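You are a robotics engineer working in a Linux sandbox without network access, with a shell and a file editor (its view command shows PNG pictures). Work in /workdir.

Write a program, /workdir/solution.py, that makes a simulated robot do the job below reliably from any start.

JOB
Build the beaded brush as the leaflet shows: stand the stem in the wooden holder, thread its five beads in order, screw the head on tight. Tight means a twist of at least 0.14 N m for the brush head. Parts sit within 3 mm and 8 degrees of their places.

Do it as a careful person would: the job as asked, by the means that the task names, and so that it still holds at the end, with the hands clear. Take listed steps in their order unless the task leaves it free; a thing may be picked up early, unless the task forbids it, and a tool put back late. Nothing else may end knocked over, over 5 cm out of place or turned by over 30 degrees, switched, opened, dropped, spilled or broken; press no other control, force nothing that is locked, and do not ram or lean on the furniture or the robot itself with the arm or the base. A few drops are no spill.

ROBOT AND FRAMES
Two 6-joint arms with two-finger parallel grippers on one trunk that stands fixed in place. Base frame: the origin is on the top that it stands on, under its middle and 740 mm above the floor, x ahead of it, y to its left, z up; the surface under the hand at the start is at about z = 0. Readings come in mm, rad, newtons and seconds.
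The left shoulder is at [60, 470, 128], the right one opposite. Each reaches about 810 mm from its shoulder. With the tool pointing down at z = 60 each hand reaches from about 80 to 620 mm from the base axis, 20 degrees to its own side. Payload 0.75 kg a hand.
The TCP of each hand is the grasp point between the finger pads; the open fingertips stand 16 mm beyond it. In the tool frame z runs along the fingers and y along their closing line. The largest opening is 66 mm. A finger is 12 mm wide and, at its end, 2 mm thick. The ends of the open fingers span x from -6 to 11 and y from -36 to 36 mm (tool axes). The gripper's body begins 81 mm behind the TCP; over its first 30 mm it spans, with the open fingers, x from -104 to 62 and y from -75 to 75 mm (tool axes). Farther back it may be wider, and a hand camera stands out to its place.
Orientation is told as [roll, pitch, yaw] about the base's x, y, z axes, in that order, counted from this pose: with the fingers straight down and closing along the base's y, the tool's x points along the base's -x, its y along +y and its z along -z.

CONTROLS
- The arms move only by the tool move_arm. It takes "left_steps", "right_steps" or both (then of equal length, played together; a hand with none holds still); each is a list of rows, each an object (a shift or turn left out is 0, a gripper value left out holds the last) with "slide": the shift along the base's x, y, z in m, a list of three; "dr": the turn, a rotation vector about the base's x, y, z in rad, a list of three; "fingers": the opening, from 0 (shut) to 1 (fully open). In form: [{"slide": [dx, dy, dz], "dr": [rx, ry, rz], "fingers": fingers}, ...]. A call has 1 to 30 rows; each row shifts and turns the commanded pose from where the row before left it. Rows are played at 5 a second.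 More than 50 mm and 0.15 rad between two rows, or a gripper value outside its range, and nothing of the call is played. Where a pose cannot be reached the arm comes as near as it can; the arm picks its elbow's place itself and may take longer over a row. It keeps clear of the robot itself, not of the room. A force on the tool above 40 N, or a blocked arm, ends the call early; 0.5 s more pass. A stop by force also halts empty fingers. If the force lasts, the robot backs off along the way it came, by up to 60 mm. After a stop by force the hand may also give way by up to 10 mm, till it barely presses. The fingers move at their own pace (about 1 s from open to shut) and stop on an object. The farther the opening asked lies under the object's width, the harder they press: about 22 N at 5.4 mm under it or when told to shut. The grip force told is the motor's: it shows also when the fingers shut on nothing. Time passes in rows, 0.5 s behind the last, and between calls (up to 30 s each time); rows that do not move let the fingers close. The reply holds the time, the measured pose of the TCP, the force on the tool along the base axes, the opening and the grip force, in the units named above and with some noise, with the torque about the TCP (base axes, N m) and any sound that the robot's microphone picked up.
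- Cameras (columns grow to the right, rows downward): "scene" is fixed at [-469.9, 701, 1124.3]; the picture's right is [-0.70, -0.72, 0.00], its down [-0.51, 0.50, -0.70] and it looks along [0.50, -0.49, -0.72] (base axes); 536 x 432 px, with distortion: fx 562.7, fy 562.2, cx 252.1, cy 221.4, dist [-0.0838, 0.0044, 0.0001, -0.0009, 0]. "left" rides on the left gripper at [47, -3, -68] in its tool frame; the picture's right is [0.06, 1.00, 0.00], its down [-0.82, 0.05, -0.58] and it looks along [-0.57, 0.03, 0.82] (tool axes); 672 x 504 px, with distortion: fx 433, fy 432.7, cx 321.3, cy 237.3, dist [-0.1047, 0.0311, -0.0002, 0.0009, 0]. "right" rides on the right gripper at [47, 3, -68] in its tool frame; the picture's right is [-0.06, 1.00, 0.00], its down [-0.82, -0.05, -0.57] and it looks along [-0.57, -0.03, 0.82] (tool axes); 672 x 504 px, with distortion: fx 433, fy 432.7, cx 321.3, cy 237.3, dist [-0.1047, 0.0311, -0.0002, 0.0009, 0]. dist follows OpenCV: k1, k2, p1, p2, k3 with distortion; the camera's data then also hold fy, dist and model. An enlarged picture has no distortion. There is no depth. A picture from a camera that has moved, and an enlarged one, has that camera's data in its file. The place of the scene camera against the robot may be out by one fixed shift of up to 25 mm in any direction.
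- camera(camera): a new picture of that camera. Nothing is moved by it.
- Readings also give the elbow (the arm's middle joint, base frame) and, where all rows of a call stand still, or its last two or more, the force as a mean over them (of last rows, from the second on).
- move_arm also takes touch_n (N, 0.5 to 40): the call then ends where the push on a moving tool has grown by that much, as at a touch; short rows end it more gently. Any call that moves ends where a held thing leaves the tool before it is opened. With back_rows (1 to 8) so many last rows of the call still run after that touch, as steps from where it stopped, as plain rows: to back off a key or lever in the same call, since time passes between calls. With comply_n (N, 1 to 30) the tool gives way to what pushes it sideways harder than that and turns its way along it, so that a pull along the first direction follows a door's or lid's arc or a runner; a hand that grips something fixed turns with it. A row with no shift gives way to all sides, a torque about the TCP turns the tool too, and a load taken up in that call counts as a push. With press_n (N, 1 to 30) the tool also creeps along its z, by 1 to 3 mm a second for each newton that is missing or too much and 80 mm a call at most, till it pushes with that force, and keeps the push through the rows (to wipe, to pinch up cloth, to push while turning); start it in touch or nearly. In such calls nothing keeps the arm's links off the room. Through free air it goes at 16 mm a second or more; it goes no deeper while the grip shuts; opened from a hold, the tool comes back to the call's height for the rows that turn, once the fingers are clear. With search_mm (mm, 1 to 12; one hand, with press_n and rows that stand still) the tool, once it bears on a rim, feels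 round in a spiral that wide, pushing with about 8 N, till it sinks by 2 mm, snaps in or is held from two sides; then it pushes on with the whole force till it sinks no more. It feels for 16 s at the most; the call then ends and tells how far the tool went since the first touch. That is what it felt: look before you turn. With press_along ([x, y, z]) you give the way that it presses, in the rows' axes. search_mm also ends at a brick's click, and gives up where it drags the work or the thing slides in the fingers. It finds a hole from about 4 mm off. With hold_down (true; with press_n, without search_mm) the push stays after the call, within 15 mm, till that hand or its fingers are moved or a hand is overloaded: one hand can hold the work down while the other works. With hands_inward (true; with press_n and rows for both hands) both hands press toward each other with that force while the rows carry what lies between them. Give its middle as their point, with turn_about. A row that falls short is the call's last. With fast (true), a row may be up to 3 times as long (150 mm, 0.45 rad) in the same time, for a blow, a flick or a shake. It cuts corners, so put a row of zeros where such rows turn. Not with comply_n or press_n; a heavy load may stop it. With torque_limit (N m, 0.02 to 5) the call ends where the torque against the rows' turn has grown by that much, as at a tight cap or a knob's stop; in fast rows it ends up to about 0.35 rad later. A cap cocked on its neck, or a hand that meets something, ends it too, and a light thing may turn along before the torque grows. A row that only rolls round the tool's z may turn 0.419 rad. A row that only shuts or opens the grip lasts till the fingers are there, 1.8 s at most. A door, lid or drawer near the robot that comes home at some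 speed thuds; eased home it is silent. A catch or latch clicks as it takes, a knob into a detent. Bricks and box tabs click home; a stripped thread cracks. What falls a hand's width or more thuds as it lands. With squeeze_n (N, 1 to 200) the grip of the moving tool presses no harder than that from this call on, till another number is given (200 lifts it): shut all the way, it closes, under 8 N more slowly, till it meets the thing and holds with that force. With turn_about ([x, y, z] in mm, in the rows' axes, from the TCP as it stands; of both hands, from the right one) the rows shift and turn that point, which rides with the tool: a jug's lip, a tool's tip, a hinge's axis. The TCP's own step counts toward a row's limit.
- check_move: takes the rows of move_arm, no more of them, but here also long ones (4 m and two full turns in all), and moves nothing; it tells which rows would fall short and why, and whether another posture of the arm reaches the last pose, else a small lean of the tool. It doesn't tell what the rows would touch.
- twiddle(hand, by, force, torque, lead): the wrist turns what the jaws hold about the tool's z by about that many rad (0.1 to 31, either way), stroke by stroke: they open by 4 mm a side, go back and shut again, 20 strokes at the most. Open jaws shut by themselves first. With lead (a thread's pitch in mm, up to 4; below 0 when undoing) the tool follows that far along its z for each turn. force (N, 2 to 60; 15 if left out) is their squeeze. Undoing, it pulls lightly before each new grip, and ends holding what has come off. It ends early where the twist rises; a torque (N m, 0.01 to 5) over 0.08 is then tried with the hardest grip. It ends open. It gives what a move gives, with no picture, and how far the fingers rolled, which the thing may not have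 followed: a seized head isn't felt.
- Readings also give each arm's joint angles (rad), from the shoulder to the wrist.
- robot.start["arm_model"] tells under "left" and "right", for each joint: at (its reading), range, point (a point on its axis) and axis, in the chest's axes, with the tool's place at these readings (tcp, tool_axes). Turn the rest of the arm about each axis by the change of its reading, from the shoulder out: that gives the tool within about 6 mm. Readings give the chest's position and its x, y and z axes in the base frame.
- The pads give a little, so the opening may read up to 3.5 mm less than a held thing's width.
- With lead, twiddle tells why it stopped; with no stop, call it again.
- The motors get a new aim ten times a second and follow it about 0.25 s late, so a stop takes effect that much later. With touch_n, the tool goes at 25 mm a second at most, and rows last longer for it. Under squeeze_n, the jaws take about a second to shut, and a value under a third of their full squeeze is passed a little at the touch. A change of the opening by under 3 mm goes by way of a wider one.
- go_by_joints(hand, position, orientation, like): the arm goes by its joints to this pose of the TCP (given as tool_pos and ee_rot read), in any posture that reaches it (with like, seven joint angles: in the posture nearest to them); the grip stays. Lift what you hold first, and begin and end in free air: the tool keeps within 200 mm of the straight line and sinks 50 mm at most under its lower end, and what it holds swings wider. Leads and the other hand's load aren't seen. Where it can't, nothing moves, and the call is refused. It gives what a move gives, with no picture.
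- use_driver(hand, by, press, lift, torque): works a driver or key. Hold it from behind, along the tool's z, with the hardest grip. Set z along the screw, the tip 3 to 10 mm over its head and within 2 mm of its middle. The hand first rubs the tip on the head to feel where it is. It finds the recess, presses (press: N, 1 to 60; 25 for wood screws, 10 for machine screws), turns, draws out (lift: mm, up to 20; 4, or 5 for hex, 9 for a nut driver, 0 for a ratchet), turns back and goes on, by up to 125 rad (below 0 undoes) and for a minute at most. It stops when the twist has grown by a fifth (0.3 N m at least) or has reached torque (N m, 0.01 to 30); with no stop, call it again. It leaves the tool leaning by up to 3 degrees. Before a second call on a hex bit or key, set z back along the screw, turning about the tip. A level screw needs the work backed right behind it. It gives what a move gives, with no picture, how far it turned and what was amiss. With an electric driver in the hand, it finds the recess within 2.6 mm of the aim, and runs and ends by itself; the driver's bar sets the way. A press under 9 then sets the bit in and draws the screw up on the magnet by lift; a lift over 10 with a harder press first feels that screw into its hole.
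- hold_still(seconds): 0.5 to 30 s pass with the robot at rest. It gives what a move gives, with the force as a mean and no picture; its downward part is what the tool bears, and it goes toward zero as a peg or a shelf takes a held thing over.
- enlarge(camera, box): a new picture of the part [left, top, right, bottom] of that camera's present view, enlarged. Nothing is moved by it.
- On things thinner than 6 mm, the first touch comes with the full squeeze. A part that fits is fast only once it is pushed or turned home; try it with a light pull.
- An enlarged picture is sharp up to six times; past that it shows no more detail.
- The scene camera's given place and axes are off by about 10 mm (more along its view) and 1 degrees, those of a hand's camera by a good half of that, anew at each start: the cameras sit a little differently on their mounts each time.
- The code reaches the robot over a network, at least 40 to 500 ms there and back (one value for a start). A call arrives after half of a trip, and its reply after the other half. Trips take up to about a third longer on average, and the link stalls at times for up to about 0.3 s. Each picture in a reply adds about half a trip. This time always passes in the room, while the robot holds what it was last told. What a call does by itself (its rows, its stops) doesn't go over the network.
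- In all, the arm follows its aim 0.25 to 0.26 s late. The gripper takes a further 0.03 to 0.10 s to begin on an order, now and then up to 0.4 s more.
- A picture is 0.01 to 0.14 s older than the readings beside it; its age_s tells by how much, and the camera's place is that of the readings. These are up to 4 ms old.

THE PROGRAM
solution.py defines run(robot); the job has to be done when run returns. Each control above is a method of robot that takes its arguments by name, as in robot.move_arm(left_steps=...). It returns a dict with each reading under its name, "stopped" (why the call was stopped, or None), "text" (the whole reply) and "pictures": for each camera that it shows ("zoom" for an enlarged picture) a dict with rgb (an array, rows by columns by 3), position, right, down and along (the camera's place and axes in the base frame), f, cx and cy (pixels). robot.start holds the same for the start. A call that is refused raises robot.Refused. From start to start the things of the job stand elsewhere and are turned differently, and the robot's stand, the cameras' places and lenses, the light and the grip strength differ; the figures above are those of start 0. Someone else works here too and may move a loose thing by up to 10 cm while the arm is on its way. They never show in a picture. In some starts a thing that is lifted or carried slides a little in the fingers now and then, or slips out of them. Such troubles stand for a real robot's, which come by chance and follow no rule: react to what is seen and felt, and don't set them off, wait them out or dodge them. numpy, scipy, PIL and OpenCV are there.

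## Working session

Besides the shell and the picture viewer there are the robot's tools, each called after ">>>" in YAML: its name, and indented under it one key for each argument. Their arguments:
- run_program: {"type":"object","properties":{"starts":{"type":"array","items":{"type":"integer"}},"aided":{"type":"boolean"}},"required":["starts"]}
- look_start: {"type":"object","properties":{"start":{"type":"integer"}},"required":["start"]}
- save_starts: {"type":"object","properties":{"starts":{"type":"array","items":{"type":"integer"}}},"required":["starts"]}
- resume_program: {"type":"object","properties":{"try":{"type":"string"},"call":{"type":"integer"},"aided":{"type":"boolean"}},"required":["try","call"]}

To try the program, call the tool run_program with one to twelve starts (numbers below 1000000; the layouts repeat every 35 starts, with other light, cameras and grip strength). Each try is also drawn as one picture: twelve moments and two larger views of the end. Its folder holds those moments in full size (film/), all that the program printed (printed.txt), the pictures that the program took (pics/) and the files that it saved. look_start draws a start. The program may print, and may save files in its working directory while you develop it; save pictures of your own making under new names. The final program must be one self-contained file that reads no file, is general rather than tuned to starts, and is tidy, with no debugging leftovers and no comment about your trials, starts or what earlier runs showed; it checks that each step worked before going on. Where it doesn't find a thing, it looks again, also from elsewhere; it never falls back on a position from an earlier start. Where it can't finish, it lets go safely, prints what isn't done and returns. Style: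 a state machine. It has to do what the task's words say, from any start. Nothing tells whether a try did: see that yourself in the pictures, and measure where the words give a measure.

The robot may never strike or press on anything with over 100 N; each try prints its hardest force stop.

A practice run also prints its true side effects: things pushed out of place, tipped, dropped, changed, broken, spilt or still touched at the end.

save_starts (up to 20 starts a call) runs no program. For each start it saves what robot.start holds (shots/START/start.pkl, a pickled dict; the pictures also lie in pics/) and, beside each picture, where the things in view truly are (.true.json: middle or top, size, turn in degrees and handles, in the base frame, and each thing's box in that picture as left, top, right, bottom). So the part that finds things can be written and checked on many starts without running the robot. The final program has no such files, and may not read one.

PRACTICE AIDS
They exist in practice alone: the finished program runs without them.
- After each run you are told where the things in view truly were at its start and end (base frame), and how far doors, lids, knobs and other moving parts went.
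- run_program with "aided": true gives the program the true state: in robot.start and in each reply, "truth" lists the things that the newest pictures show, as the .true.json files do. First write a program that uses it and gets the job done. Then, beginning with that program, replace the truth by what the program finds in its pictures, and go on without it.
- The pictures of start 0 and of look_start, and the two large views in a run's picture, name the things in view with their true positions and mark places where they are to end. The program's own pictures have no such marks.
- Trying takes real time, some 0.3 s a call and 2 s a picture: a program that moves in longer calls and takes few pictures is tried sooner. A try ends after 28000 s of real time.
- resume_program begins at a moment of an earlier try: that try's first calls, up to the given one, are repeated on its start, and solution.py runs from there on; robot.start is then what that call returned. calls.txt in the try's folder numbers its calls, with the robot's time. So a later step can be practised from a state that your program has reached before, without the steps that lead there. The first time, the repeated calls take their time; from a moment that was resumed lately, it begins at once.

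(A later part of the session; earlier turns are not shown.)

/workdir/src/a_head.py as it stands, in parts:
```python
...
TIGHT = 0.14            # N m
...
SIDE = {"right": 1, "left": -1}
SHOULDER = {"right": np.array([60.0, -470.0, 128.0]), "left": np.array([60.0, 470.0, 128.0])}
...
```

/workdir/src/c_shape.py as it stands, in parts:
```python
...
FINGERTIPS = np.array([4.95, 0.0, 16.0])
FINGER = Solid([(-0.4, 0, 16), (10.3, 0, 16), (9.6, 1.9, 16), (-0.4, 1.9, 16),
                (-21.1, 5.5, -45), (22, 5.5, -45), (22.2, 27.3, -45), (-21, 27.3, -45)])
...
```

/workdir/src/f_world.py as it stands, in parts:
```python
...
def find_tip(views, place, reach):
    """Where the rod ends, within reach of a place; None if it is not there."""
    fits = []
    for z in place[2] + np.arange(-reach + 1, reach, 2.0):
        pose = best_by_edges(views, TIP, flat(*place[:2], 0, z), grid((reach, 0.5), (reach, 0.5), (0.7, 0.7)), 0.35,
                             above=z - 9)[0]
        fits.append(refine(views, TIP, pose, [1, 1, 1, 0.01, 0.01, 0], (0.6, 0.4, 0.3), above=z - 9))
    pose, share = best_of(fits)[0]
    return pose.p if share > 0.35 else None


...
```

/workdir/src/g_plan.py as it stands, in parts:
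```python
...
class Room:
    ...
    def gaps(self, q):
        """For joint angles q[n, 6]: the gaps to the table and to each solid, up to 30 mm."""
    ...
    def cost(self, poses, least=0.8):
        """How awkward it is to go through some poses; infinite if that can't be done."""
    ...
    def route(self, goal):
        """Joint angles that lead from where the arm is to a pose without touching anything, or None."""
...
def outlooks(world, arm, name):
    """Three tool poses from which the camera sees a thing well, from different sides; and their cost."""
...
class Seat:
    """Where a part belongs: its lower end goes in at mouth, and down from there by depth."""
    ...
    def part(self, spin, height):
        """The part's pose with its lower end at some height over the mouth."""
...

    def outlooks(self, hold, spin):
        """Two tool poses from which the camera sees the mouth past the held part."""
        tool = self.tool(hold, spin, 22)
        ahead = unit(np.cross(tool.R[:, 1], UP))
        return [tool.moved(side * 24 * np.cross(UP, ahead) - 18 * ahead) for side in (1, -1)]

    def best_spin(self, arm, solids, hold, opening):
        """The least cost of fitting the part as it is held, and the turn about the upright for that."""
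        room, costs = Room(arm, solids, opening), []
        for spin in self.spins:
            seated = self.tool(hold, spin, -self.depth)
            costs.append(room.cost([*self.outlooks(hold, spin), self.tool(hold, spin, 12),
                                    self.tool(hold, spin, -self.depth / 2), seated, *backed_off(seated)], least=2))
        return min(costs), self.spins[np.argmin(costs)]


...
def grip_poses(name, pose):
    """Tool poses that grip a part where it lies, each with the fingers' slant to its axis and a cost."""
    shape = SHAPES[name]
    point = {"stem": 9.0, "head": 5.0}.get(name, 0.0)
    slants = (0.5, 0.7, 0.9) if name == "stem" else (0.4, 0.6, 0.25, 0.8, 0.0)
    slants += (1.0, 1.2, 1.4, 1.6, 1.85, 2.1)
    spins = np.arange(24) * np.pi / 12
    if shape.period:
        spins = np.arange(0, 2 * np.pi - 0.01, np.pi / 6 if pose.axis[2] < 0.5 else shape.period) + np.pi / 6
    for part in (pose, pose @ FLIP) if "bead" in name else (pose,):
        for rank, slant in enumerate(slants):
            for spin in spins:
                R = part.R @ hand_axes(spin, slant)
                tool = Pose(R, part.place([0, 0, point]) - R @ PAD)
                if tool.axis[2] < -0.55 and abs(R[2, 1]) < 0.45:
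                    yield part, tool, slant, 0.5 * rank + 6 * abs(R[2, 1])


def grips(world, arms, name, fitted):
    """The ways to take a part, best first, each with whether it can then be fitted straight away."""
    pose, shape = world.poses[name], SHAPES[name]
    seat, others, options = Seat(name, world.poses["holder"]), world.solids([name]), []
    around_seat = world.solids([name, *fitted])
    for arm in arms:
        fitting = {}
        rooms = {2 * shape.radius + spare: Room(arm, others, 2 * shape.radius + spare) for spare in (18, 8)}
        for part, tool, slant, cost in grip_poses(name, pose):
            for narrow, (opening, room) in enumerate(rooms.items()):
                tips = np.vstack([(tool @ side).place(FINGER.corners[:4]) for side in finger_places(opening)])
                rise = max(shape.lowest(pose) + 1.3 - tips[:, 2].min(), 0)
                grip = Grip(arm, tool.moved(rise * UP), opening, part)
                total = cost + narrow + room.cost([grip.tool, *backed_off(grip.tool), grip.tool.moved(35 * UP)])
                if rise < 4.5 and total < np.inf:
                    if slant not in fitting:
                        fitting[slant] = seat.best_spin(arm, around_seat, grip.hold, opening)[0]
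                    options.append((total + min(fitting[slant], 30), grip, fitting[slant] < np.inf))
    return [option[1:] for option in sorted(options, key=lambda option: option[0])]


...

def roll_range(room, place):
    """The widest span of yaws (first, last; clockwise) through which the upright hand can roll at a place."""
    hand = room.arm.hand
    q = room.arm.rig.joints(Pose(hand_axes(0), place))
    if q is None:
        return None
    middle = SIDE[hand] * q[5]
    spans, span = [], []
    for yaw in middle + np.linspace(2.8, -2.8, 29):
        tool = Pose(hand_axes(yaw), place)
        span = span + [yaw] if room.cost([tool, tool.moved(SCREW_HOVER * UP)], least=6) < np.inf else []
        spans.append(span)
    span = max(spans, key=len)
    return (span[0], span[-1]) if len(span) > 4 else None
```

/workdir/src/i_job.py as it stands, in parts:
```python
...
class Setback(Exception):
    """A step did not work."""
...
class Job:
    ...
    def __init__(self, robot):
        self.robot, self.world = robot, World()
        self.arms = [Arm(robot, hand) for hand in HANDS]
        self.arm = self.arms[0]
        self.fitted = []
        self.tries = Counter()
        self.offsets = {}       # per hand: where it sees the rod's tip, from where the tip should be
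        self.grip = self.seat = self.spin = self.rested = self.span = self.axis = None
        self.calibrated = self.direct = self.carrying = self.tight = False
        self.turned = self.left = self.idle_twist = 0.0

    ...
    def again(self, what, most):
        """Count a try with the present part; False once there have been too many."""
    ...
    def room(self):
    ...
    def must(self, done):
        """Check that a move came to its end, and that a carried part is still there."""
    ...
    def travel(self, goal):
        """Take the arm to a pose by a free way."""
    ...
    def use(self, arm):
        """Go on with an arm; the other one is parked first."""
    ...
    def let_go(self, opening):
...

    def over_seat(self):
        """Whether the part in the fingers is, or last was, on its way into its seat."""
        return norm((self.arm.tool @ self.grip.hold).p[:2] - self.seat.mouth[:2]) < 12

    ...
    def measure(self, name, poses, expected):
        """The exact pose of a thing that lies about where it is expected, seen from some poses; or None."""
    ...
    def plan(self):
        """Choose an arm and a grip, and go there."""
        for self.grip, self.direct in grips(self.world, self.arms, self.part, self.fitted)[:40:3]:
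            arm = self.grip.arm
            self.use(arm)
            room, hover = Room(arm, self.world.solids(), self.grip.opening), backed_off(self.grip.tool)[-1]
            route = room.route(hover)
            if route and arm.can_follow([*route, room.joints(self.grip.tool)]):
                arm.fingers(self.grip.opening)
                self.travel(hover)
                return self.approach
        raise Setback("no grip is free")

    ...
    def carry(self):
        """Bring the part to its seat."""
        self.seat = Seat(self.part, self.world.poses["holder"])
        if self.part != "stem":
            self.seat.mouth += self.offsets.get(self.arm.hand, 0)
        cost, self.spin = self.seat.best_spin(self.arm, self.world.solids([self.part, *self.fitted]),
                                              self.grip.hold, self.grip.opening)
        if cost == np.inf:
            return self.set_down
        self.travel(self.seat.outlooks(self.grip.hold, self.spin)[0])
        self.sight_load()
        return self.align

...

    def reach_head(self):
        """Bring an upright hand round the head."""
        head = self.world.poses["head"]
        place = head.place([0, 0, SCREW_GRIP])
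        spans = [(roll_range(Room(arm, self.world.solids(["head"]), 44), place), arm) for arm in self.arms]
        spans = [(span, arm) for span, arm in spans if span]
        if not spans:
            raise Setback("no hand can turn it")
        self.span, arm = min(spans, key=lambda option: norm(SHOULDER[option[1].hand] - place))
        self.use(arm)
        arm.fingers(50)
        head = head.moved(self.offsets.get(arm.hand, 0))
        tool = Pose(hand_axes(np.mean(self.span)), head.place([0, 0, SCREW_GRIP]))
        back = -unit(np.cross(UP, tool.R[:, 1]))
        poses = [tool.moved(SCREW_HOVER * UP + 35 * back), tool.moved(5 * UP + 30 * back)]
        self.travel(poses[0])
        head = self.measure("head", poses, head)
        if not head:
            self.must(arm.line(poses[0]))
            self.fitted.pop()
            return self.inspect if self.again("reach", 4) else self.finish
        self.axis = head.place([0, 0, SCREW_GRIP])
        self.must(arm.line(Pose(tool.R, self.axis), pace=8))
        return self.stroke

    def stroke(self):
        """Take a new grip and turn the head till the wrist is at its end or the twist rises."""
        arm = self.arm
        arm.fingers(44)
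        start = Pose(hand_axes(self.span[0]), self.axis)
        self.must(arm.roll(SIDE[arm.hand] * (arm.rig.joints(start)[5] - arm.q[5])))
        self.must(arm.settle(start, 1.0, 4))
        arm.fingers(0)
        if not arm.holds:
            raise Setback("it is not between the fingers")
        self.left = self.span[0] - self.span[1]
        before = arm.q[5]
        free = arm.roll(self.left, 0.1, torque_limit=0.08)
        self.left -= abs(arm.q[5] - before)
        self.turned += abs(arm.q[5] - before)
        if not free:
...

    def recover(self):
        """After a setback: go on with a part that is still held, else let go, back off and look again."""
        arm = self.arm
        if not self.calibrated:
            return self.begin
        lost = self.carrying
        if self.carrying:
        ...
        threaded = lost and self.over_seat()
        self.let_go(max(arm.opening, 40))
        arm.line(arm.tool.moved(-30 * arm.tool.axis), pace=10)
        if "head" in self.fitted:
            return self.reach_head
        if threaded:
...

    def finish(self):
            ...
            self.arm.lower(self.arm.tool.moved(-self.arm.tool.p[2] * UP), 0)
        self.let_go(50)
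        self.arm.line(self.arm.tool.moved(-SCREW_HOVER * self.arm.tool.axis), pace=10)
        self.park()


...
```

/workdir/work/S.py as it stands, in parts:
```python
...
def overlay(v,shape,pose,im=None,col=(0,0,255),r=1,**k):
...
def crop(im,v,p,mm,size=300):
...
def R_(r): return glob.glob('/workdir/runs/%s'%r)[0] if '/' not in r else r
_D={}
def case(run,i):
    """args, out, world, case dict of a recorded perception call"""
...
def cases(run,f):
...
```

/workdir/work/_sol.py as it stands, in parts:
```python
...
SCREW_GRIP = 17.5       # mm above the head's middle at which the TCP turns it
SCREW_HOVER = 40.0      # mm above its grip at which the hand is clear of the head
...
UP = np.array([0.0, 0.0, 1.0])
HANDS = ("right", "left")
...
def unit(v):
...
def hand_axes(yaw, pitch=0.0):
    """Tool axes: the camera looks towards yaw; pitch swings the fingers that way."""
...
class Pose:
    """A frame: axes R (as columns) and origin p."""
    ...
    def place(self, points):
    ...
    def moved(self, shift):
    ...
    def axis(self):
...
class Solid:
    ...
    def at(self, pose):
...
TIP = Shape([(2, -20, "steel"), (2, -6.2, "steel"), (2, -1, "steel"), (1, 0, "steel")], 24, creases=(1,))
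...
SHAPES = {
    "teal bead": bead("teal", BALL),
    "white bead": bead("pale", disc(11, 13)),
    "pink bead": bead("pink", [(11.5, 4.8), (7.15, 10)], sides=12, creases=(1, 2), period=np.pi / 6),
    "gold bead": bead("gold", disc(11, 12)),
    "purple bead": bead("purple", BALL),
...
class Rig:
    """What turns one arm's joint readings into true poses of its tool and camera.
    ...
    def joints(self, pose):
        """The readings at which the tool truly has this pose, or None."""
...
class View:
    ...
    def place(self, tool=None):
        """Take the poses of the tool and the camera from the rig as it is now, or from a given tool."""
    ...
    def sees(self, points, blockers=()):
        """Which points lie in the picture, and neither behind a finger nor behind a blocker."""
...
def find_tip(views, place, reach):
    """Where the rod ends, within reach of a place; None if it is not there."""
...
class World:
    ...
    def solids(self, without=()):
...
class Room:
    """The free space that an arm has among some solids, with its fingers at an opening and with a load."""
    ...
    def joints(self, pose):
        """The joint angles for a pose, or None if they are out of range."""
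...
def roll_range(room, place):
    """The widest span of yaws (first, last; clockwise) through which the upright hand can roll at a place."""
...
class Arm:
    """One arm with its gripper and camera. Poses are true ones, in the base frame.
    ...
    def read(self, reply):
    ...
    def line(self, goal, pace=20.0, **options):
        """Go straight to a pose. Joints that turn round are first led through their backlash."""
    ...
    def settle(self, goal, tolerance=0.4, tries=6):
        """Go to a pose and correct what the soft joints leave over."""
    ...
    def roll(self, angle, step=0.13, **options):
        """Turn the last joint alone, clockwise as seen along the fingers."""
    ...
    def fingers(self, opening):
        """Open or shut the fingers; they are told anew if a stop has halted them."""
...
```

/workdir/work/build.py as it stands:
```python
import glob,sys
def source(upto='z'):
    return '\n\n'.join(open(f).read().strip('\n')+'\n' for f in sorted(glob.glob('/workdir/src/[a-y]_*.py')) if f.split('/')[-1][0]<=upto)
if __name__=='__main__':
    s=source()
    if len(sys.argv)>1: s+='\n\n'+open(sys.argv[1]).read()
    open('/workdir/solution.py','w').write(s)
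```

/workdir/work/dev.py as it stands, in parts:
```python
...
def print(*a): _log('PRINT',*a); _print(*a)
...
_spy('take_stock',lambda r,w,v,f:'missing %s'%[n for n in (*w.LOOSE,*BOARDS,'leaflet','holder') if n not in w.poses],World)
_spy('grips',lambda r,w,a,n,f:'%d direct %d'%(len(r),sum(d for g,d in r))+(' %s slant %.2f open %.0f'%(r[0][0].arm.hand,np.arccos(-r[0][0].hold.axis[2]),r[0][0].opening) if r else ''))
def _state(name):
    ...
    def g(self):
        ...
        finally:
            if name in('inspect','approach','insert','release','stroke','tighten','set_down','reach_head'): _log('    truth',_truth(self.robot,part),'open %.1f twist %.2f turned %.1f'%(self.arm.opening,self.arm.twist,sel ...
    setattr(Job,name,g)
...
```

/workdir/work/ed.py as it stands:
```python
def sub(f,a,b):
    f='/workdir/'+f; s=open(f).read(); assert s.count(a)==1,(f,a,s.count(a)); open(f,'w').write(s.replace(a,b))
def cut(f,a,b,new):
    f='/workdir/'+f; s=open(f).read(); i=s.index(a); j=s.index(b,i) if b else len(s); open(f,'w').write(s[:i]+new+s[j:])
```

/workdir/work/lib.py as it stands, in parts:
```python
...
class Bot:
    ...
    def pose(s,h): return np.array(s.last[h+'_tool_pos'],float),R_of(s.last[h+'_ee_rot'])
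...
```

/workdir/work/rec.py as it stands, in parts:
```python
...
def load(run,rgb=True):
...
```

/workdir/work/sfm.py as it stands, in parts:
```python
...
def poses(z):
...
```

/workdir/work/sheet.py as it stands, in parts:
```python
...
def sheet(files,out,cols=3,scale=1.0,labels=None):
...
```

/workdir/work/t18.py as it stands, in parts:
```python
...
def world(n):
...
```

```bash
cd /workdir/work; export OMP_NUM_THREADS=1 OPENBLAS_NUM_THREADS=1; for s in 2 17 4; do sed -n '/^REACH_HEAD/,$p' ../runs/021_start$s/log.txt | cut -c1-170 | grep -v "^STROKE"; done; cat > scr.py <<'E'
from S import *
def screw(run):
    D=load(R_(run),False); L=open(R_(run)+'/log.txt').read()
    a=int(L.split('STROKE')[1].split('call ')[1].split()[0]); h=L.split('STROKE [head ')[1].split(']')[0]; out=[]
    for i,(n,k,r) in enumerate(D['calls'][a:],a):
        if n=='move_arm' and r[h+'_gripper_width']<33 and r[h+'_gripper_width']>9:
            out.append('%.2f:%.2f%s'%(r[h+'_joint angles'][6],r[h+'_ft_torque'][2],'!' if r['stopped'] else ''))
        elif out and out[-1]!='|': out.append('|')
    print(run,h,' '.join(out))
if __name__=='__main__':
    for r in sys.argv[1:]: screw(r)
E
python3 scr.py 021_start2 021_start17 021_start4
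```

```text
REACH_HEAD [head left] call 621 t 42
    sharpen #74 head d[-0.3 -2.   1.7] tilt 0 edges 0.49
    truth [230.0, -50.0, 163.0] tilt 0 yaw -54.0 open 50.0 twist 0.01 turned 0.0
    truth [230.0, -50.0, 163.0] tilt 0 yaw -54.0 open 28.2 twist -0.04 turned 5.6
    truth [230.0, -50.0, 163.0] tilt 0 yaw -54.0 open 28.1 twist -0.04 turned 11.2
    truth [230.0, -50.0, 163.0] tilt 0 yaw -54.0 open 28.6 twist -0.08 turned 16.8
    STOP stopped in row 26 (right hand): the torque grew by the amount asked; the commanded pose is now the measured on
    truth [230.0, -50.0, 163.0] tilt 0 yaw -54.0 open 28.6 twist 0.02 turned 19.3
TIGHTEN [head right] call 666 t 42
    truth [230.0, -50.0, 163.0] tilt 0 yaw -54.0 open 28.6 twist -0.29 turned 19.3
FINISH [head right] call 691 t 42
PRINT The brush is built.
REACH_HEAD [head right] call 508 t 32
    sharpen #58 head d[-0.2 -2.   1. ] tilt 0 edges 0.52
    truth [280.0, -100.0, 163.0] tilt 0 yaw -62.0 open 50.4 twist 0.02 turned 0.0
    truth [280.0, -100.0, 163.0] tilt 0 yaw -62.0 open 28.3 twist -0.05 turned 5.6
    truth [280.0, -100.0, 163.0] tilt 0 yaw -62.0 open 28.6 twist -0.08 turned 11.2
    truth [280.0, -100.0, 163.0] tilt 0 yaw -62.0 open 28.3 twist -0.09 turned 16.8
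    STOP stopped in row 28 (right hand): the torque grew by the amount asked; the commanded pose is now the measured on
    truth [280.0, -100.0, 163.0] tilt 0 yaw -62.0 open 28.6 twist 0.07 turned 19.4
TIGHTEN [head right] call 554 t 32
    truth [280.0, -100.0, 163.0] tilt 0 yaw -62.0 open 28.3 twist -0.31 turned 19.4
FINISH [head right] call 577 t 32
PRINT The brush is built.
REACH_HEAD [head right] call 492 t 32
    sharpen #58 head d[ 0.5 -0.4  1.3] tilt 1 edges 0.52
    truth [180.0, -100.0, 163.0] tilt 0 yaw 83.0 open 50.2 twist -0.01 turned 0.0
    truth [180.0, -100.0, 163.0] tilt 0 yaw 83.0 open 28.1 twist -0.04 turned 5.6
    truth [180.0, -100.0, 163.0] tilt 0 yaw 83.0 open 28.5 twist -0.06 turned 11.2
    truth [180.0, -100.0, 163.0] tilt 0 yaw 83.0 open 28.5 twist -0.07 turned 16.8
    STOP stopped in row 25 (right hand): the torque grew by the amount asked; the commanded pose is now the measured on
    truth [180.0, -100.0, 163.0] tilt 0 yaw 83.0 open 28.5 twist 0.00 turned 19.2
TIGHTEN [head right] call 532 t 32
    truth [180.0, -100.0, 163.0] tilt 0 yaw 83.0 open 28.5 twist -0.29 turned 19.2
FINISH [head right] call 557 t 32
PRINT The brush is built.
021_start2 right -2.81:0.02 0.17:0.06 2.78:0.05 | -2.80:0.01 0.19:0.11 2.80:0.04 | -2.81:-0.01 0.18:0.07 2.79:0.08 | -2.81:0.03 -0.30:-0.02! -0.28:0.11 -0.26:0.13 -0.23:0.20 -0.19:0.12 -0.17:0.17 -0.13:0.16 -0.11:0.21 -0.07:0.19 -0.04:0.18 -0.02:0.20 0.01:0.24 0.04:0.23 0.07:0.22 0.11:0.25 0.13:0.19 0.16:0.27 0.19:0.25 0.22:0.27 0.25:0.26 0.28:0.23 0.31:0.28 0.34:0.28 0.37:0.27 0.41:0.27 0.43:0.30 |
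021_start17 right -2.81:-0.01 0.19:0.05 2.79:0.06 | -2.81:0.00 0.18:0.04 2.78:0.08 | -2.81:0.00 0.18:0.03 2.78:0.09 | -2.81:-0.03 -0.15:-0.08! -0.13:0.14 -0.11:0.14 -0.08:0.16 -0.04:0.19 -0.02:0.16 0.01:0.19 0.04:0.18 0.07:0.20 0.10:0.19 0.14:0.17 0.16:0.23 0.19:0.20 0.22:0.21 0.26:0.23 0.28:0.23 0.32:0.20 0.34:0.24 0.38:0.25 0.40:0.19 0.43:0.27 0.46:0.24 0.49:0.28 0.52:0.30 |
021_start4 right -2.80:0.00 0.21:0.05 2.80:0.05 | -2.80:0.02 0.19:0.03 2.79:0.06 | -2.81:0.00 0.18:0.07 2.79:0.07 | -2.80:0.00 -0.38:0.00! -0.37:0.12 -0.34:0.15 -0.31:0.15 -0.27:0.17 -0.24:0.10 -0.21:0.19 -0.18:0.20 -0.15:0.21 -0.13:0.21 -0.09:0.19 -0.06:0.19 -0.04:0.17 -0.00:0.20 0.03:0.18 0.06:0.29 0.09:0.21 0.12:0.23 0.15:0.25 0.18:0.26 0.21:0.27 0.24:0.22 0.27:0.28 0.29:0.26 0.33:0.28 0.35:0.29 |
```

```bash
cd /workdir/work; export OMP_NUM_THREADS=1 OPENBLAS_NUM_THREADS=1; grep -h "find_tip" ../runs/021_start2/log.txt | head -5;  grep -h "find_tip" ../runs/021_start23/log.txt | tr '\n' ' '; cat > t28.py <<'E'
from S import *
import _sol
bo=_sol.best_of; best=[None]
def spy(f,*a):
    r=bo(f,9); best[0]=r[0][0]; print('   ',' '.join('%.2f(%.1f)'%(s,norm(p.p-r[0][0].p)) for p,s in r[:5])); return bo(f,*a)
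_sol.best_of=spy
ims=[]
for run in ['021_start2','021_start23']:
  bad=[i for i in cases(run,'find_tip') if _sol and case(run,i)[1] is None]
  for i in bad[:1]+bad[4:5]:
    a,o,w,c=case(run,i); find_tip(*a); print(run,i,best[0].p-a[1],a[2])
    for v in a[0]: ims.append(crop(overlay(v,TIP,best[0],above=best[0].p[2]-9),v,a[1]-[0,0,3],36,400))
sheet(ims,'/tmp/a.png',3)
E
python3 t28.py
```

```text
    find_tip #16 NONE
    find_tip #18 NONE
    find_tip #20 d[-9.8 -6.8 -4.9]
    find_tip #29 NONE
    find_tip #31 d[ 1.1 -0.1 -4.6]
    find_tip #15 d[-0.4 -1.1 -2.3]     find_tip #23 d[-0.3 -0.2  0.4]     find_tip #31 NONE     find_tip #33 NONE     find_tip #35 NONE     find_tip #37 NONE     find_tip #43 d[-0.7 -1.2 -1.9]     find_tip #53 d[-0.7  0.9 -2.2]     find_tip #61 d[-0.2  0.1 -0.2]     find_tip #69 NONE     find_tip #71 NONE     find_tip #73 NONE     find_tip #75 NONE     find_tip #81 NONE     find_tip #87 NONE     find_tip #93 NONE     find_tip #99 NONE     0.21(0.0) 0.19(9.6) 0.18(8.5) 0.18(6.7) 0.00(8.1)
021_start2 16 [ 4.47 -6.6  -2.59] 10
    0.00(0.0) 0.00(2.0) 0.00(4.0) 0.00(6.0) 0.00(8.0)
021_start23 31 [ 0.  0. -4.] 5
    0.00(0.0) 0.00(2.0) 0.00(4.0) 0.00(6.0) 0.00(8.0)
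021_start23 69 [ 0.  0. -4.] 5
```

View /tmp/a.png

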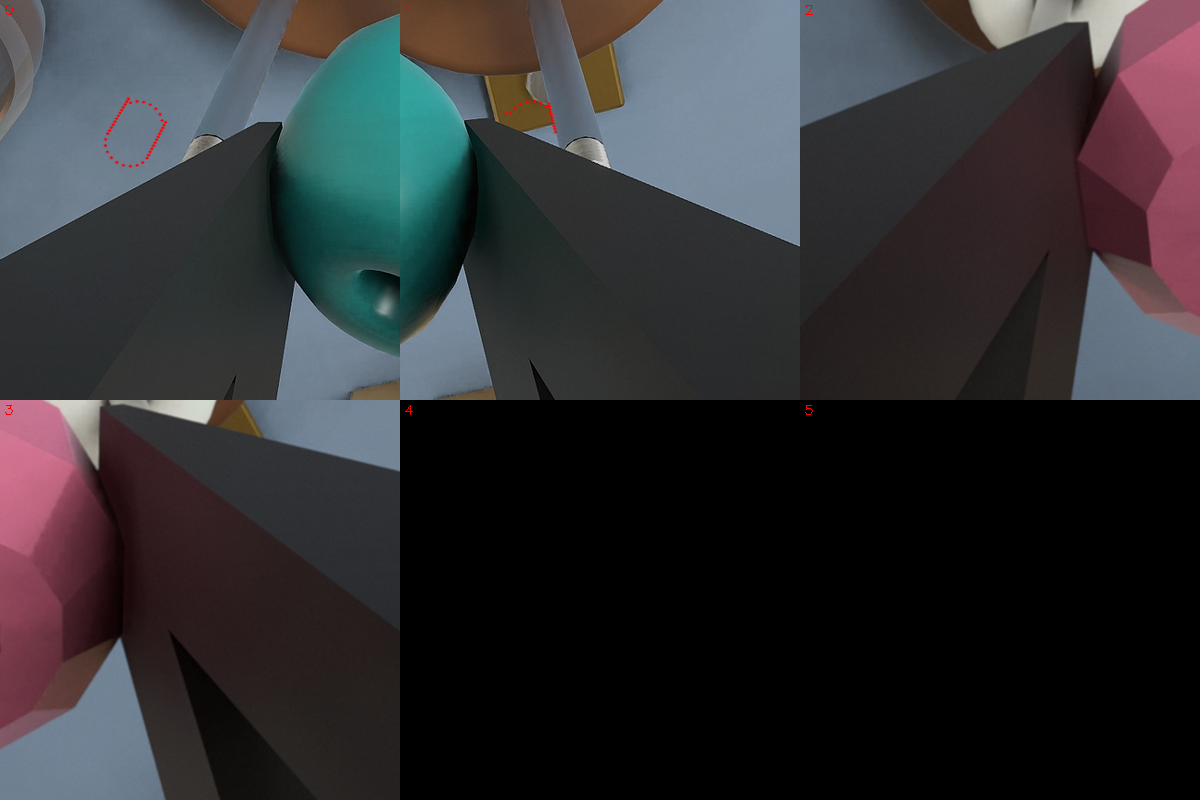

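```bash
cd /workdir/work; export OMP_NUM_THREADS=1 OPENBLAS_NUM_THREADS=1; python3 - <<'E'
from ed import *
cut('src/g_plan.py','    def outlooks(self, hold','    def best_spin','''    def outlooks(self, hold, spin):
        """Two tool poses from which the camera sees the mouth past the fingers and the held part."""
        tool = self.tool(hold, spin, 18)
        way, sight = self.mouth - tool.place(EYE), tool.R @ CLEAR_SIGHT
        distance = np.clip(way[2] / min(sight[2], -0.05), 115, 190)
        return [tool.moved(way - distance * sight + side * 26 * tool.R[:, 1]) for side in (1, -1)]

''')
sub('src/c_shape.py','FINGER = Solid','EYE, CLEAR_SIGHT = np.array([47.0, 0.0, -68.0]), unit([-0.28, 0.0, 0.96])\nFINGER = Solid')
E
sed -n '/^RELEASE \[head/,$p' ../runs/021_start1/log.txt | head -12; grep -n "recognise\|grips" ../runs/021_start0/log.txt | sed -n 10,16p;  grep "head" ../runs/021_start23/log.txt | grep "grips\|recog\|SET\|sharp" ; grep -A1 "PLAN .head" ../runs/021_start23/log.txt | grep grips; cat > t29.py <<'E'
from S import *
D=load(R_('021_start1'),False)
for i,(n,k,r) in enumerate(D['calls'][-40:-25]):
    print(i,n,r.get('right_tool_pos'),r.get('left_tool_pos'),r['text'][:400] if n=='check_move' else '')
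E
python3 t29.py
```

```text
RELEASE [head right] call 486 t 34
    sharpen #57 head d[ 0.2  0.7 -1.4] tilt 1 edges 0.55
    truth [230.0, 0.0, 163.0] tilt 0 yaw 42.0 open 45.2 twist -0.02 turned 0.0
REACH_HEAD [head right] call 491 t 34
    truth [230.0, 0.0, 163.0] tilt 0 yaw 42.0 open 50.2 twist 0.02 turned 0.0
PRINT head: no free way
RECOVER [head right] call 492 t 34
REACH_HEAD [head right] call 494 t 34
    truth [230.0, 0.0, 163.0] tilt 0 yaw 42.0 open 50.2 twist -0.02 turned 0.0
PRINT head: no free way
RECOVER [head right] call 495 t 34
REACH_HEAD [head right] call 497 t 34
91:    recognise #34 gold bead [143.3 -33.    6.8] tilt 42 yaw 151 edges 0.74
94:    grips #35 0 direct 0
98:    recognise #36 gold bead [143.4 -33.    6.6] tilt 41 yaw 152 edges 0.74
101:    grips #37 0 direct 0
105:    recognise #38 gold bead [143.5 -33.1   6.8] tilt 41 yaw 152 edges 0.74
108:    grips #39 0 direct 0
116:    recognise #41 gold bead [143.2 -33.1   6.9] tilt 41 yaw 151 edges 0.74
    recognise #64 head [ 131.4 -293.6   12.3] tilt 89 yaw -166 edges 0.49
    sharpen #66 head d[ 1.3  0.  -1. ] tilt 90 edges 0.50
SET_DOWN [head right] call 625 t 43
    recognise #76 head [ 168.8 -139.9   12. ] tilt 90 yaw -106 edges 0.46
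    sharpen #78 head d[-0.3 -1.5 -1.1] tilt 91 edges 0.49
SET_DOWN [head right] call 679 t 45
    recognise #82 head [ 168.5 -139.5   12.1] tilt 89 yaw 104 edges 0.48
    sharpen #84 head d[ 0.3 -2.  -0.6] tilt 90 edges 0.47
SET_DOWN [head right] call 733 t 48
    recognise #88 head [ 171.  -142.1   12. ] tilt 89 yaw 104 edges 0.48
    sharpen #90 head d[ 0.1 -1.8 -0.6] tilt 90 edges 0.47
SET_DOWN [head right] call 788 t 50
    recognise #94 head [ 169.6 -138.4   12. ] tilt 89 yaw 105 edges 0.48
    sharpen #96 head d[ 0.2 -1.9 -0.8] tilt 90 edges 0.47
SET_DOWN [head right] call 841 t 52
    grips #65 32 direct 28 right slant 0.80 open 45
    grips #77 36 direct 32 right slant 1.00 open 45
    grips #83 47 direct 43 right slant 0.80 open 45
    grips #89 44 direct 40 right slant 0.80 open 45
    grips #95 48 direct 44 right slant 0.80 open 45
0 move_arm [232.5, -17.1, 190.5] [224.8, 478.7, 300.5] 
1 enlarge None None 
2 move_arm [228.6, -26.4, 226.9] [224.8, 478.7, 300.5] 
3 enlarge None None 
4 move_arm [228.6, -26.6, 227.3] [224.7, 478.7, 300.5] 
5 move_arm [228.6, -26.6, 227.2] [224.7, 478.7, 300.5] 
6 move_arm [226.1, -37.4, 254.8] [224.7, 478.7, 300.5] 
7 move_arm [226.1, -37.6, 255.5] [224.7, 478.7, 300.6] 
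8 move_arm [226.2, -37.6, 256.0] [224.7, 478.7, 300.6] 
9 move_arm [222.8, -48.2, 283.2] [224.7, 478.7, 300.6] 
10 move_arm [222.8, -48.2, 283.9] [224.7, 478.7, 300.6] 
11 move_arm [222.9, -48.3, 284.4] [224.6, 478.7, 300.6] 
12 move_arm [220.5, -59.1, 310.7] [224.6, 478.7, 300.6] 
13 move_arm [220.6, -59.3, 311.3] [224.6, 478.7, 300.6] 
14 move_arm [220.6, -59.4, 311.8] [224.6, 478.7, 300.6] 
```

```bash
cd /workdir/work; export OMP_NUM_THREADS=1 OPENBLAS_NUM_THREADS=1; cat >> S.py <<'E'
def arms_at(run,i,call=None):
    """world and arms at a recorded case"""
    a,o,w,c=case(run,i); D=_D[R_(run)]; arms=[]
    r=[r for n,k,r in D['calls'][:call or c['call']] if n=='move_arm'][-1]
    for h in HANDS:
        arm=Arm.__new__(Arm); arm.hand=h; arm.rig=Rig(h,D['start']); arm.rig.errors,arm.rig.fingertips,arm.rig.gains=c['rigs'][h]; arm.read(r); arms.append(arm)
    return w,arms
E
cat > t29.py <<'E'
from S import *
w,arms=arms_at('021_start1',57,492); arm=arms[0]
head=w.poses['head']; place=head.place([0,0,SCREW_GRIP]); span=roll_range(Room(arm,w.solids(['head']),44),place); print(span)
tool=Pose(hand_axes(np.mean(span)),place); back=-unit(np.cross(UP,tool.R[:,1])); print(back)
for p in [tool.moved(SCREW_HOVER * UP + 35 * back), tool.moved(5 * UP + 30 * back),tool]: print(p.p,arm.rig.joints(p))
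a,o,w,c=case('021_start0',34); v=a[2]
sheet([crop(overlay(x,SHAPES['gold bead'],o),x,o.p,130,400) for x in v],'/tmp/a.png',3); print(w.poses['holder'].p,o.axis)
E
python3 t29.py
```

```text
(np.float64(4.005644471366556), np.float64(-1.594355528633444))
[ 0.36  0.93 -0.  ]
[244.15  29.67 219.57] None
[242.37  25.   184.57] [ 1.21  0.69  0.67  0.01  1.82 -0.  ]
[231.65  -3.02 179.57] [ 1.21  0.52  0.98  0.01  1.67 -0.  ]
[179.71 -53.5   12.29] [-0.58  0.32  0.75]
```

View /tmp/a.png

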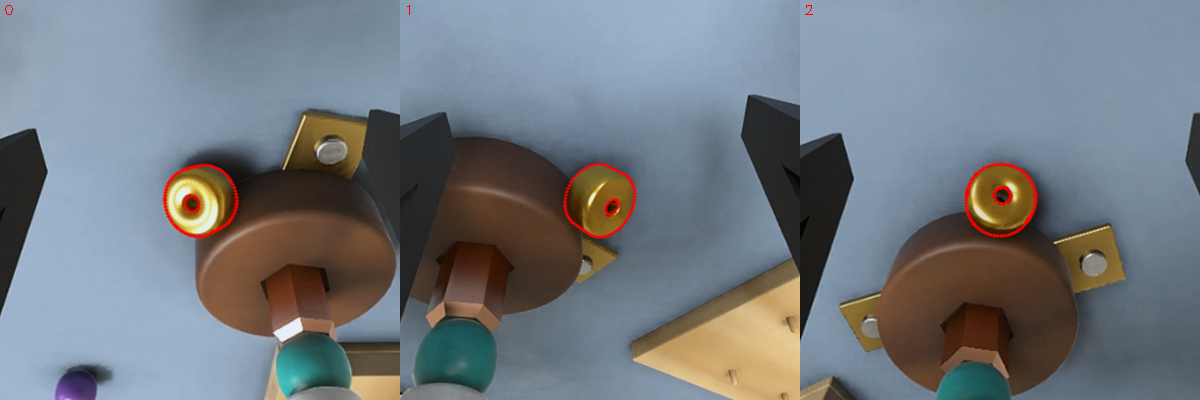

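```bash
cd /workdir/work; export OMP_NUM_THREADS=1 OPENBLAS_NUM_THREADS=1; python3 - <<'E'
from ed import *
f='src/g_plan.py'
sub(f,'slants += (1.0, 1.2, 1.4, 1.6, 1.85, 2.1)','slants += (1.0, -0.2, 1.2, -0.4, 1.4, -0.6, 1.6, -0.85, 1.85, -1.1, 2.1)')
sub(f,'''    around_seat = world.solids([name, *fitted])
''','''    around_seat = world.solids([name])
''')
sub(f,'def grips(world, arms, name, fitted):','def grips(world, arms, name):')
sub(f,'''    seat, others, options = Seat(name, world.poses["holder"]), world.solids([name]), []
    around_seat = world.solids([name])
''','''    seat, others, options = Seat(name, world.poses["holder"]), world.solids([name]), []
''')
sub(f,'seat.best_spin(arm, around_seat,','seat.best_spin(arm, others,')
cut(f,'def roll_range',None,'''class Turning:
    """How an upright hand gets round the head at a place, and how far it can roll there."""

    def __init__(self, world, arm, place):
        self.arm, self.place = arm, place
        self.inward = unit((SHOULDER[arm.hand] - place) * [1, 1, 0])
        self.middle = np.arctan2(-self.inward[1], -self.inward[0])
        room, self.span = Room(arm, world.solids(["head"]), 50), []
        for side in (1, -1):
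            turns = np.arange(15) * 0.2
            free = np.cumprod([room.cost([self.tool(side * angle)], least=6) < np.inf for angle in turns])
            self.span.append(side * (turns * free).max())

    def tool(self, angle=0.0, back=0.0, aside=0.0):
        """The tool's pose, turned anticlockwise from its middle, and drawn back towards the shoulder."""
        return Pose(hand_axes(self.middle + angle), self.place + back * self.inward + aside * np.cross(UP, self.inward))
''')
f='src/i_job.py'
sub(f,'grips(self.world, self.arms, self.part, self.fitted)','grips(self.world, self.arms, self.part)')
sub(f,'''self.seat.best_spin(self.arm, self.world.solids([self.part, *self.fitted]),
                                              self.grip.hold, self.grip.opening)''','''self.seat.best_spin(self.arm, self.world.solids([self.part]), self.grip.hold,
                                              self.grip.opening)''')
cut(f,'    def reach_head','    def recover','''    def reach_head(self):
        """Bring an upright hand round the head."""
        head = self.world.poses["head"]
        place = head.place([0, 0, SCREW_GRIP])
        self.turning = turning = max((Turning(self.world, arm, place) for arm in self.arms), key=lambda turning:
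                                     np.ptp(turning.span) - 0.001 * norm(SHOULDER[turning.arm.hand] - place))
        if np.ptp(turning.span) < 1:
            raise Setback("no hand can turn it")
        self.use(turning.arm)
        self.arm.fingers(66)
        poses = [turning.tool(back=55, aside=aside) for aside in (22, -22)]
        self.travel(poses[0])
        head = self.measure("head", poses, head.moved(self.offsets.get(self.arm.hand, 0)))
        if not head:
            self.fitted.pop()
            return self.inspect if self.again("reach", 4) else self.finish
        turning.place = head.place([0, 0, SCREW_GRIP])
        self.must(self.arm.line(turning.tool(back=40)))
        self.must(self.arm.line(turning.tool(), pace=10))
        self.at_head = True
        return self.stroke

    def stroke(self):
        """Take a new grip and turn the head till the wrist is at its end or the twist rises."""
        arm, (first, last) = self.arm, self.turning.span
        arm.fingers(50)
        self.roll_to(first)
        self.must(arm.settle(self.turning.tool(first), 1.0, 4))
        arm.fingers(0)
        if not arm.holds:
            raise Setback("it is not between the fingers")
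        for _ in range(3):
            if not arm.roll((first - last) / 3, 0.1, torque_limit=0.08):
                return self.tighten
            self.free_twists.append(-arm.twist)
        if not self.again("stroke", 45 / (first - last)):
            raise Setback("its thread does not take")
        return self.stroke

    def tighten(self):
        """Turn on in small steps till the twist lies well over what counts as tight."""
        arm, twists = self.arm, []
        friction = np.median(self.free_twists) if self.free_twists else 0.08
        while self.roll_left(self.turning.span[1]) > 0.04 and len(twists) < 40:
            self.must(arm.roll(0.04))
            twists.append(-arm.twist - friction)
            if len(twists) > 2 and np.mean(twists[-3:]) > TIGHT + 0.06:
                break
        self.tight = len(twists) > 2 and np.mean(twists[-3:]) > TIGHT + (0.06 if len(twists) < 40 else 0.02)
        return self.finish if self.tight or not self.again("tighten", 8) else self.stroke

''')
sub(f,'''    def over_seat(self):''','''    def roll_left(self, angle):
        """How far clockwise the hand at the head has to roll to stand at an angle from its middle."""
        return SIDE[self.arm.hand] * (self.arm.rig.joints(self.turning.tool(angle))[5] - self.arm.q[5])

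    def roll_to(self, angle):
        self.must(self.arm.roll(self.roll_left(angle)))

    def back_off(self):
        """Let go, and draw the hand away from what it was at."""
        arm = self.arm
        self.let_go(max(arm.opening, 50 if self.at_head else 40))
        if self.at_head:
            self.at_head = False
            self.roll_to(0)
            arm.line(self.turning.tool(back=55), pace=10)
        else:
            arm.line(arm.tool.moved(-30 * arm.tool.axis), pace=10)

    def over_seat(self):''')
sub(f,'''        self.let_go(max(arm.opening, 40))
        arm.line(arm.tool.moved(-30 * arm.tool.axis), pace=10)
        if "head"''','''        self.back_off()
        if "head"''')
sub(f,'''        self.let_go(50)
        self.arm.line(self.arm.tool.moved(-SCREW_HOVER * self.arm.tool.axis), pace=10)
''','''        self.back_off()
''')
cut(f,'        self.grip = self.seat','    def run','''        self.free_twists = []   # what the wrist reads while the head runs freely
        self.grip = self.seat = self.spin = self.rested = self.turning = None
        self.calibrated = self.direct = self.carrying = self.at_head = self.tight = False

''')
cut('src/a_head.py','SCREW_HOVER','TIGHT =','')
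sub('src/f_world.py','return pose.p if share > 0.35 else None','return pose.p if share > 0.42 and all(view.sees(pose.p[None])[0] for view in views) else None')
sub('work/dev.py',"lambda r,w,a,n,f:","lambda r,w,a,n:")
sub('work/dev.py',"""'open %.1f twist %.2f turned %.1f'%(self.arm.opening,self.arm.twist,self.turned)""","""'open %.1f twist %.2f'%(self.arm.opening,self.arm.twist)""")
sub('work/dev.py',"np.arccos(-r[0][0].hold.axis[2])","np.arctan2(-r[0][0].hold.axis[0],-r[0][0].hold.axis[2])")
E
cat > t29.py <<'E'
from S import *
w,arms=arms_at('021_start0',35); t=time.time()
G=grips(w,arms,'gold bead'); print(len(G),time.time()-t)
for g,d in G[:8]: print(g.arm.hand,d,g.opening,np.arctan2(-g.hold.axis[0],-g.hold.axis[2]),g.tool.axis,g.tool.R[:,1],Room(g.arm,w.solids(['gold bead']),g.opening).gaps([g.arm.rig.joints(g.tool)]).min())
w,arms=arms_at('021_start1',57,492)
for arm in arms:
    T=Turning(w,arm,w.poses['head'].place([0,0,SCREW_GRIP])); print(T.span,arm.rig.joints(T.tool()),Room(arm,w.solids(),66).route(T.tool(back=55,aside=22)))
E
python3 t29.py; cat t18.py
```

```text
0 1.3081493377685547
[np.float64(2.8000000000000003), np.float64(-2.8000000000000003)] [ 1.21  0.52  0.98  0.01  1.67 -0.01] [array([ 1.16,  0.3 ,  1.32,  0.01,  1.55, -0.06])]
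[np.float64(2.8000000000000003), np.float64(-2.8000000000000003)] [ 1.24  0.55  0.95 -0.05  1.65 -0.01] [array([ 1.29,  0.32,  1.3 , -0.05,  1.52,  0.04])]
from S import *
import multiprocessing as mp
class FA:
    def __init__(s,rig): s.rig=rig; s.hand=rig.hand; s.q=rig.joints(Pose(hand_axes(0),[220,-470*SIDE[rig.hand],290]))
def world(n):
    f='cache/w%d.pkl'%n
    if not os.path.exists(f):
        rigs,views,T,off,P=calibrated(n); W=World(); W.take_stock(views,[]); pickle.dump((rigs,{k:(p.R,p.p) for k,p in W.poses.items()},T,off),open(f,'wb'))
    rigs,ps,T,off=pickle.load(open(f,'rb')); W=World(); W.poses={k:Pose(*v) for k,v in ps.items()}
    W.poses['holder']=Pose(about(2,np.pi/2),W.poses['holder'].p)
    return rigs,W,T,off
def one(n):
    rigs,W,T,off=world(n); arms=[FA(r) for r in rigs.values()]; t=time.time(); out='%2d '%n; fitted=[]
    err=[norm((W.poses[k].place([0,0,44*(k=='stem')])-off-T[TN.get(k,k)]['centre'])) if k in W.poses else 99 for k in W.LOOSE if TN.get(k,k) in T]
    out+='e%.0f(%s) '%(max(err),W.LOOSE[np.argmax(err)][:4])
    for name in ORDER:
        ol=[outlooks(W,a,name)[1] for a in arms]
        G=grips(W,arms,name,fitted)
        if not G: out+=' NONE'
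        else:
            g,direct=G[0]; room=Room(g.arm,W.solids([name]),g.opening)
            gap=room.gaps([room.joints(p) for p in [g.tool,*backed_off(g.tool)]])[:,1:].min()
            r=Room(g.arm,W.solids(),g.opening).route(backed_off(g.tool)[-1])
            out+=' %s%s%.1f/%.0f%s%s'%(g.arm.hand[0],'' if direct else 'RELAY',np.arccos(-g.hold.axis[2]),gap,'' if r else 'NOROUTE','' if min(ol)<99 else 'NOLOOK')
        s=Seat(name,W.poses['holder']); W.poses[name]=s.part(np.pi/2,-s.depth); fitted.append(name)
    rr=[roll_range(Room(a,W.solids(['head']),44),W.poses['head'].p+17.5*UP) for a in arms]
    return out+' roll %s t%.0f'%([None if r is None else round(r[0]-r[1],1).item() for r in rr],time.time()-t)
if __name__=='__main__':
    with mp.Pool(2) as p:
        for o in p.imap(one,[int(a) for a in sys.argv[1:]] or range(35)): print(o)
```

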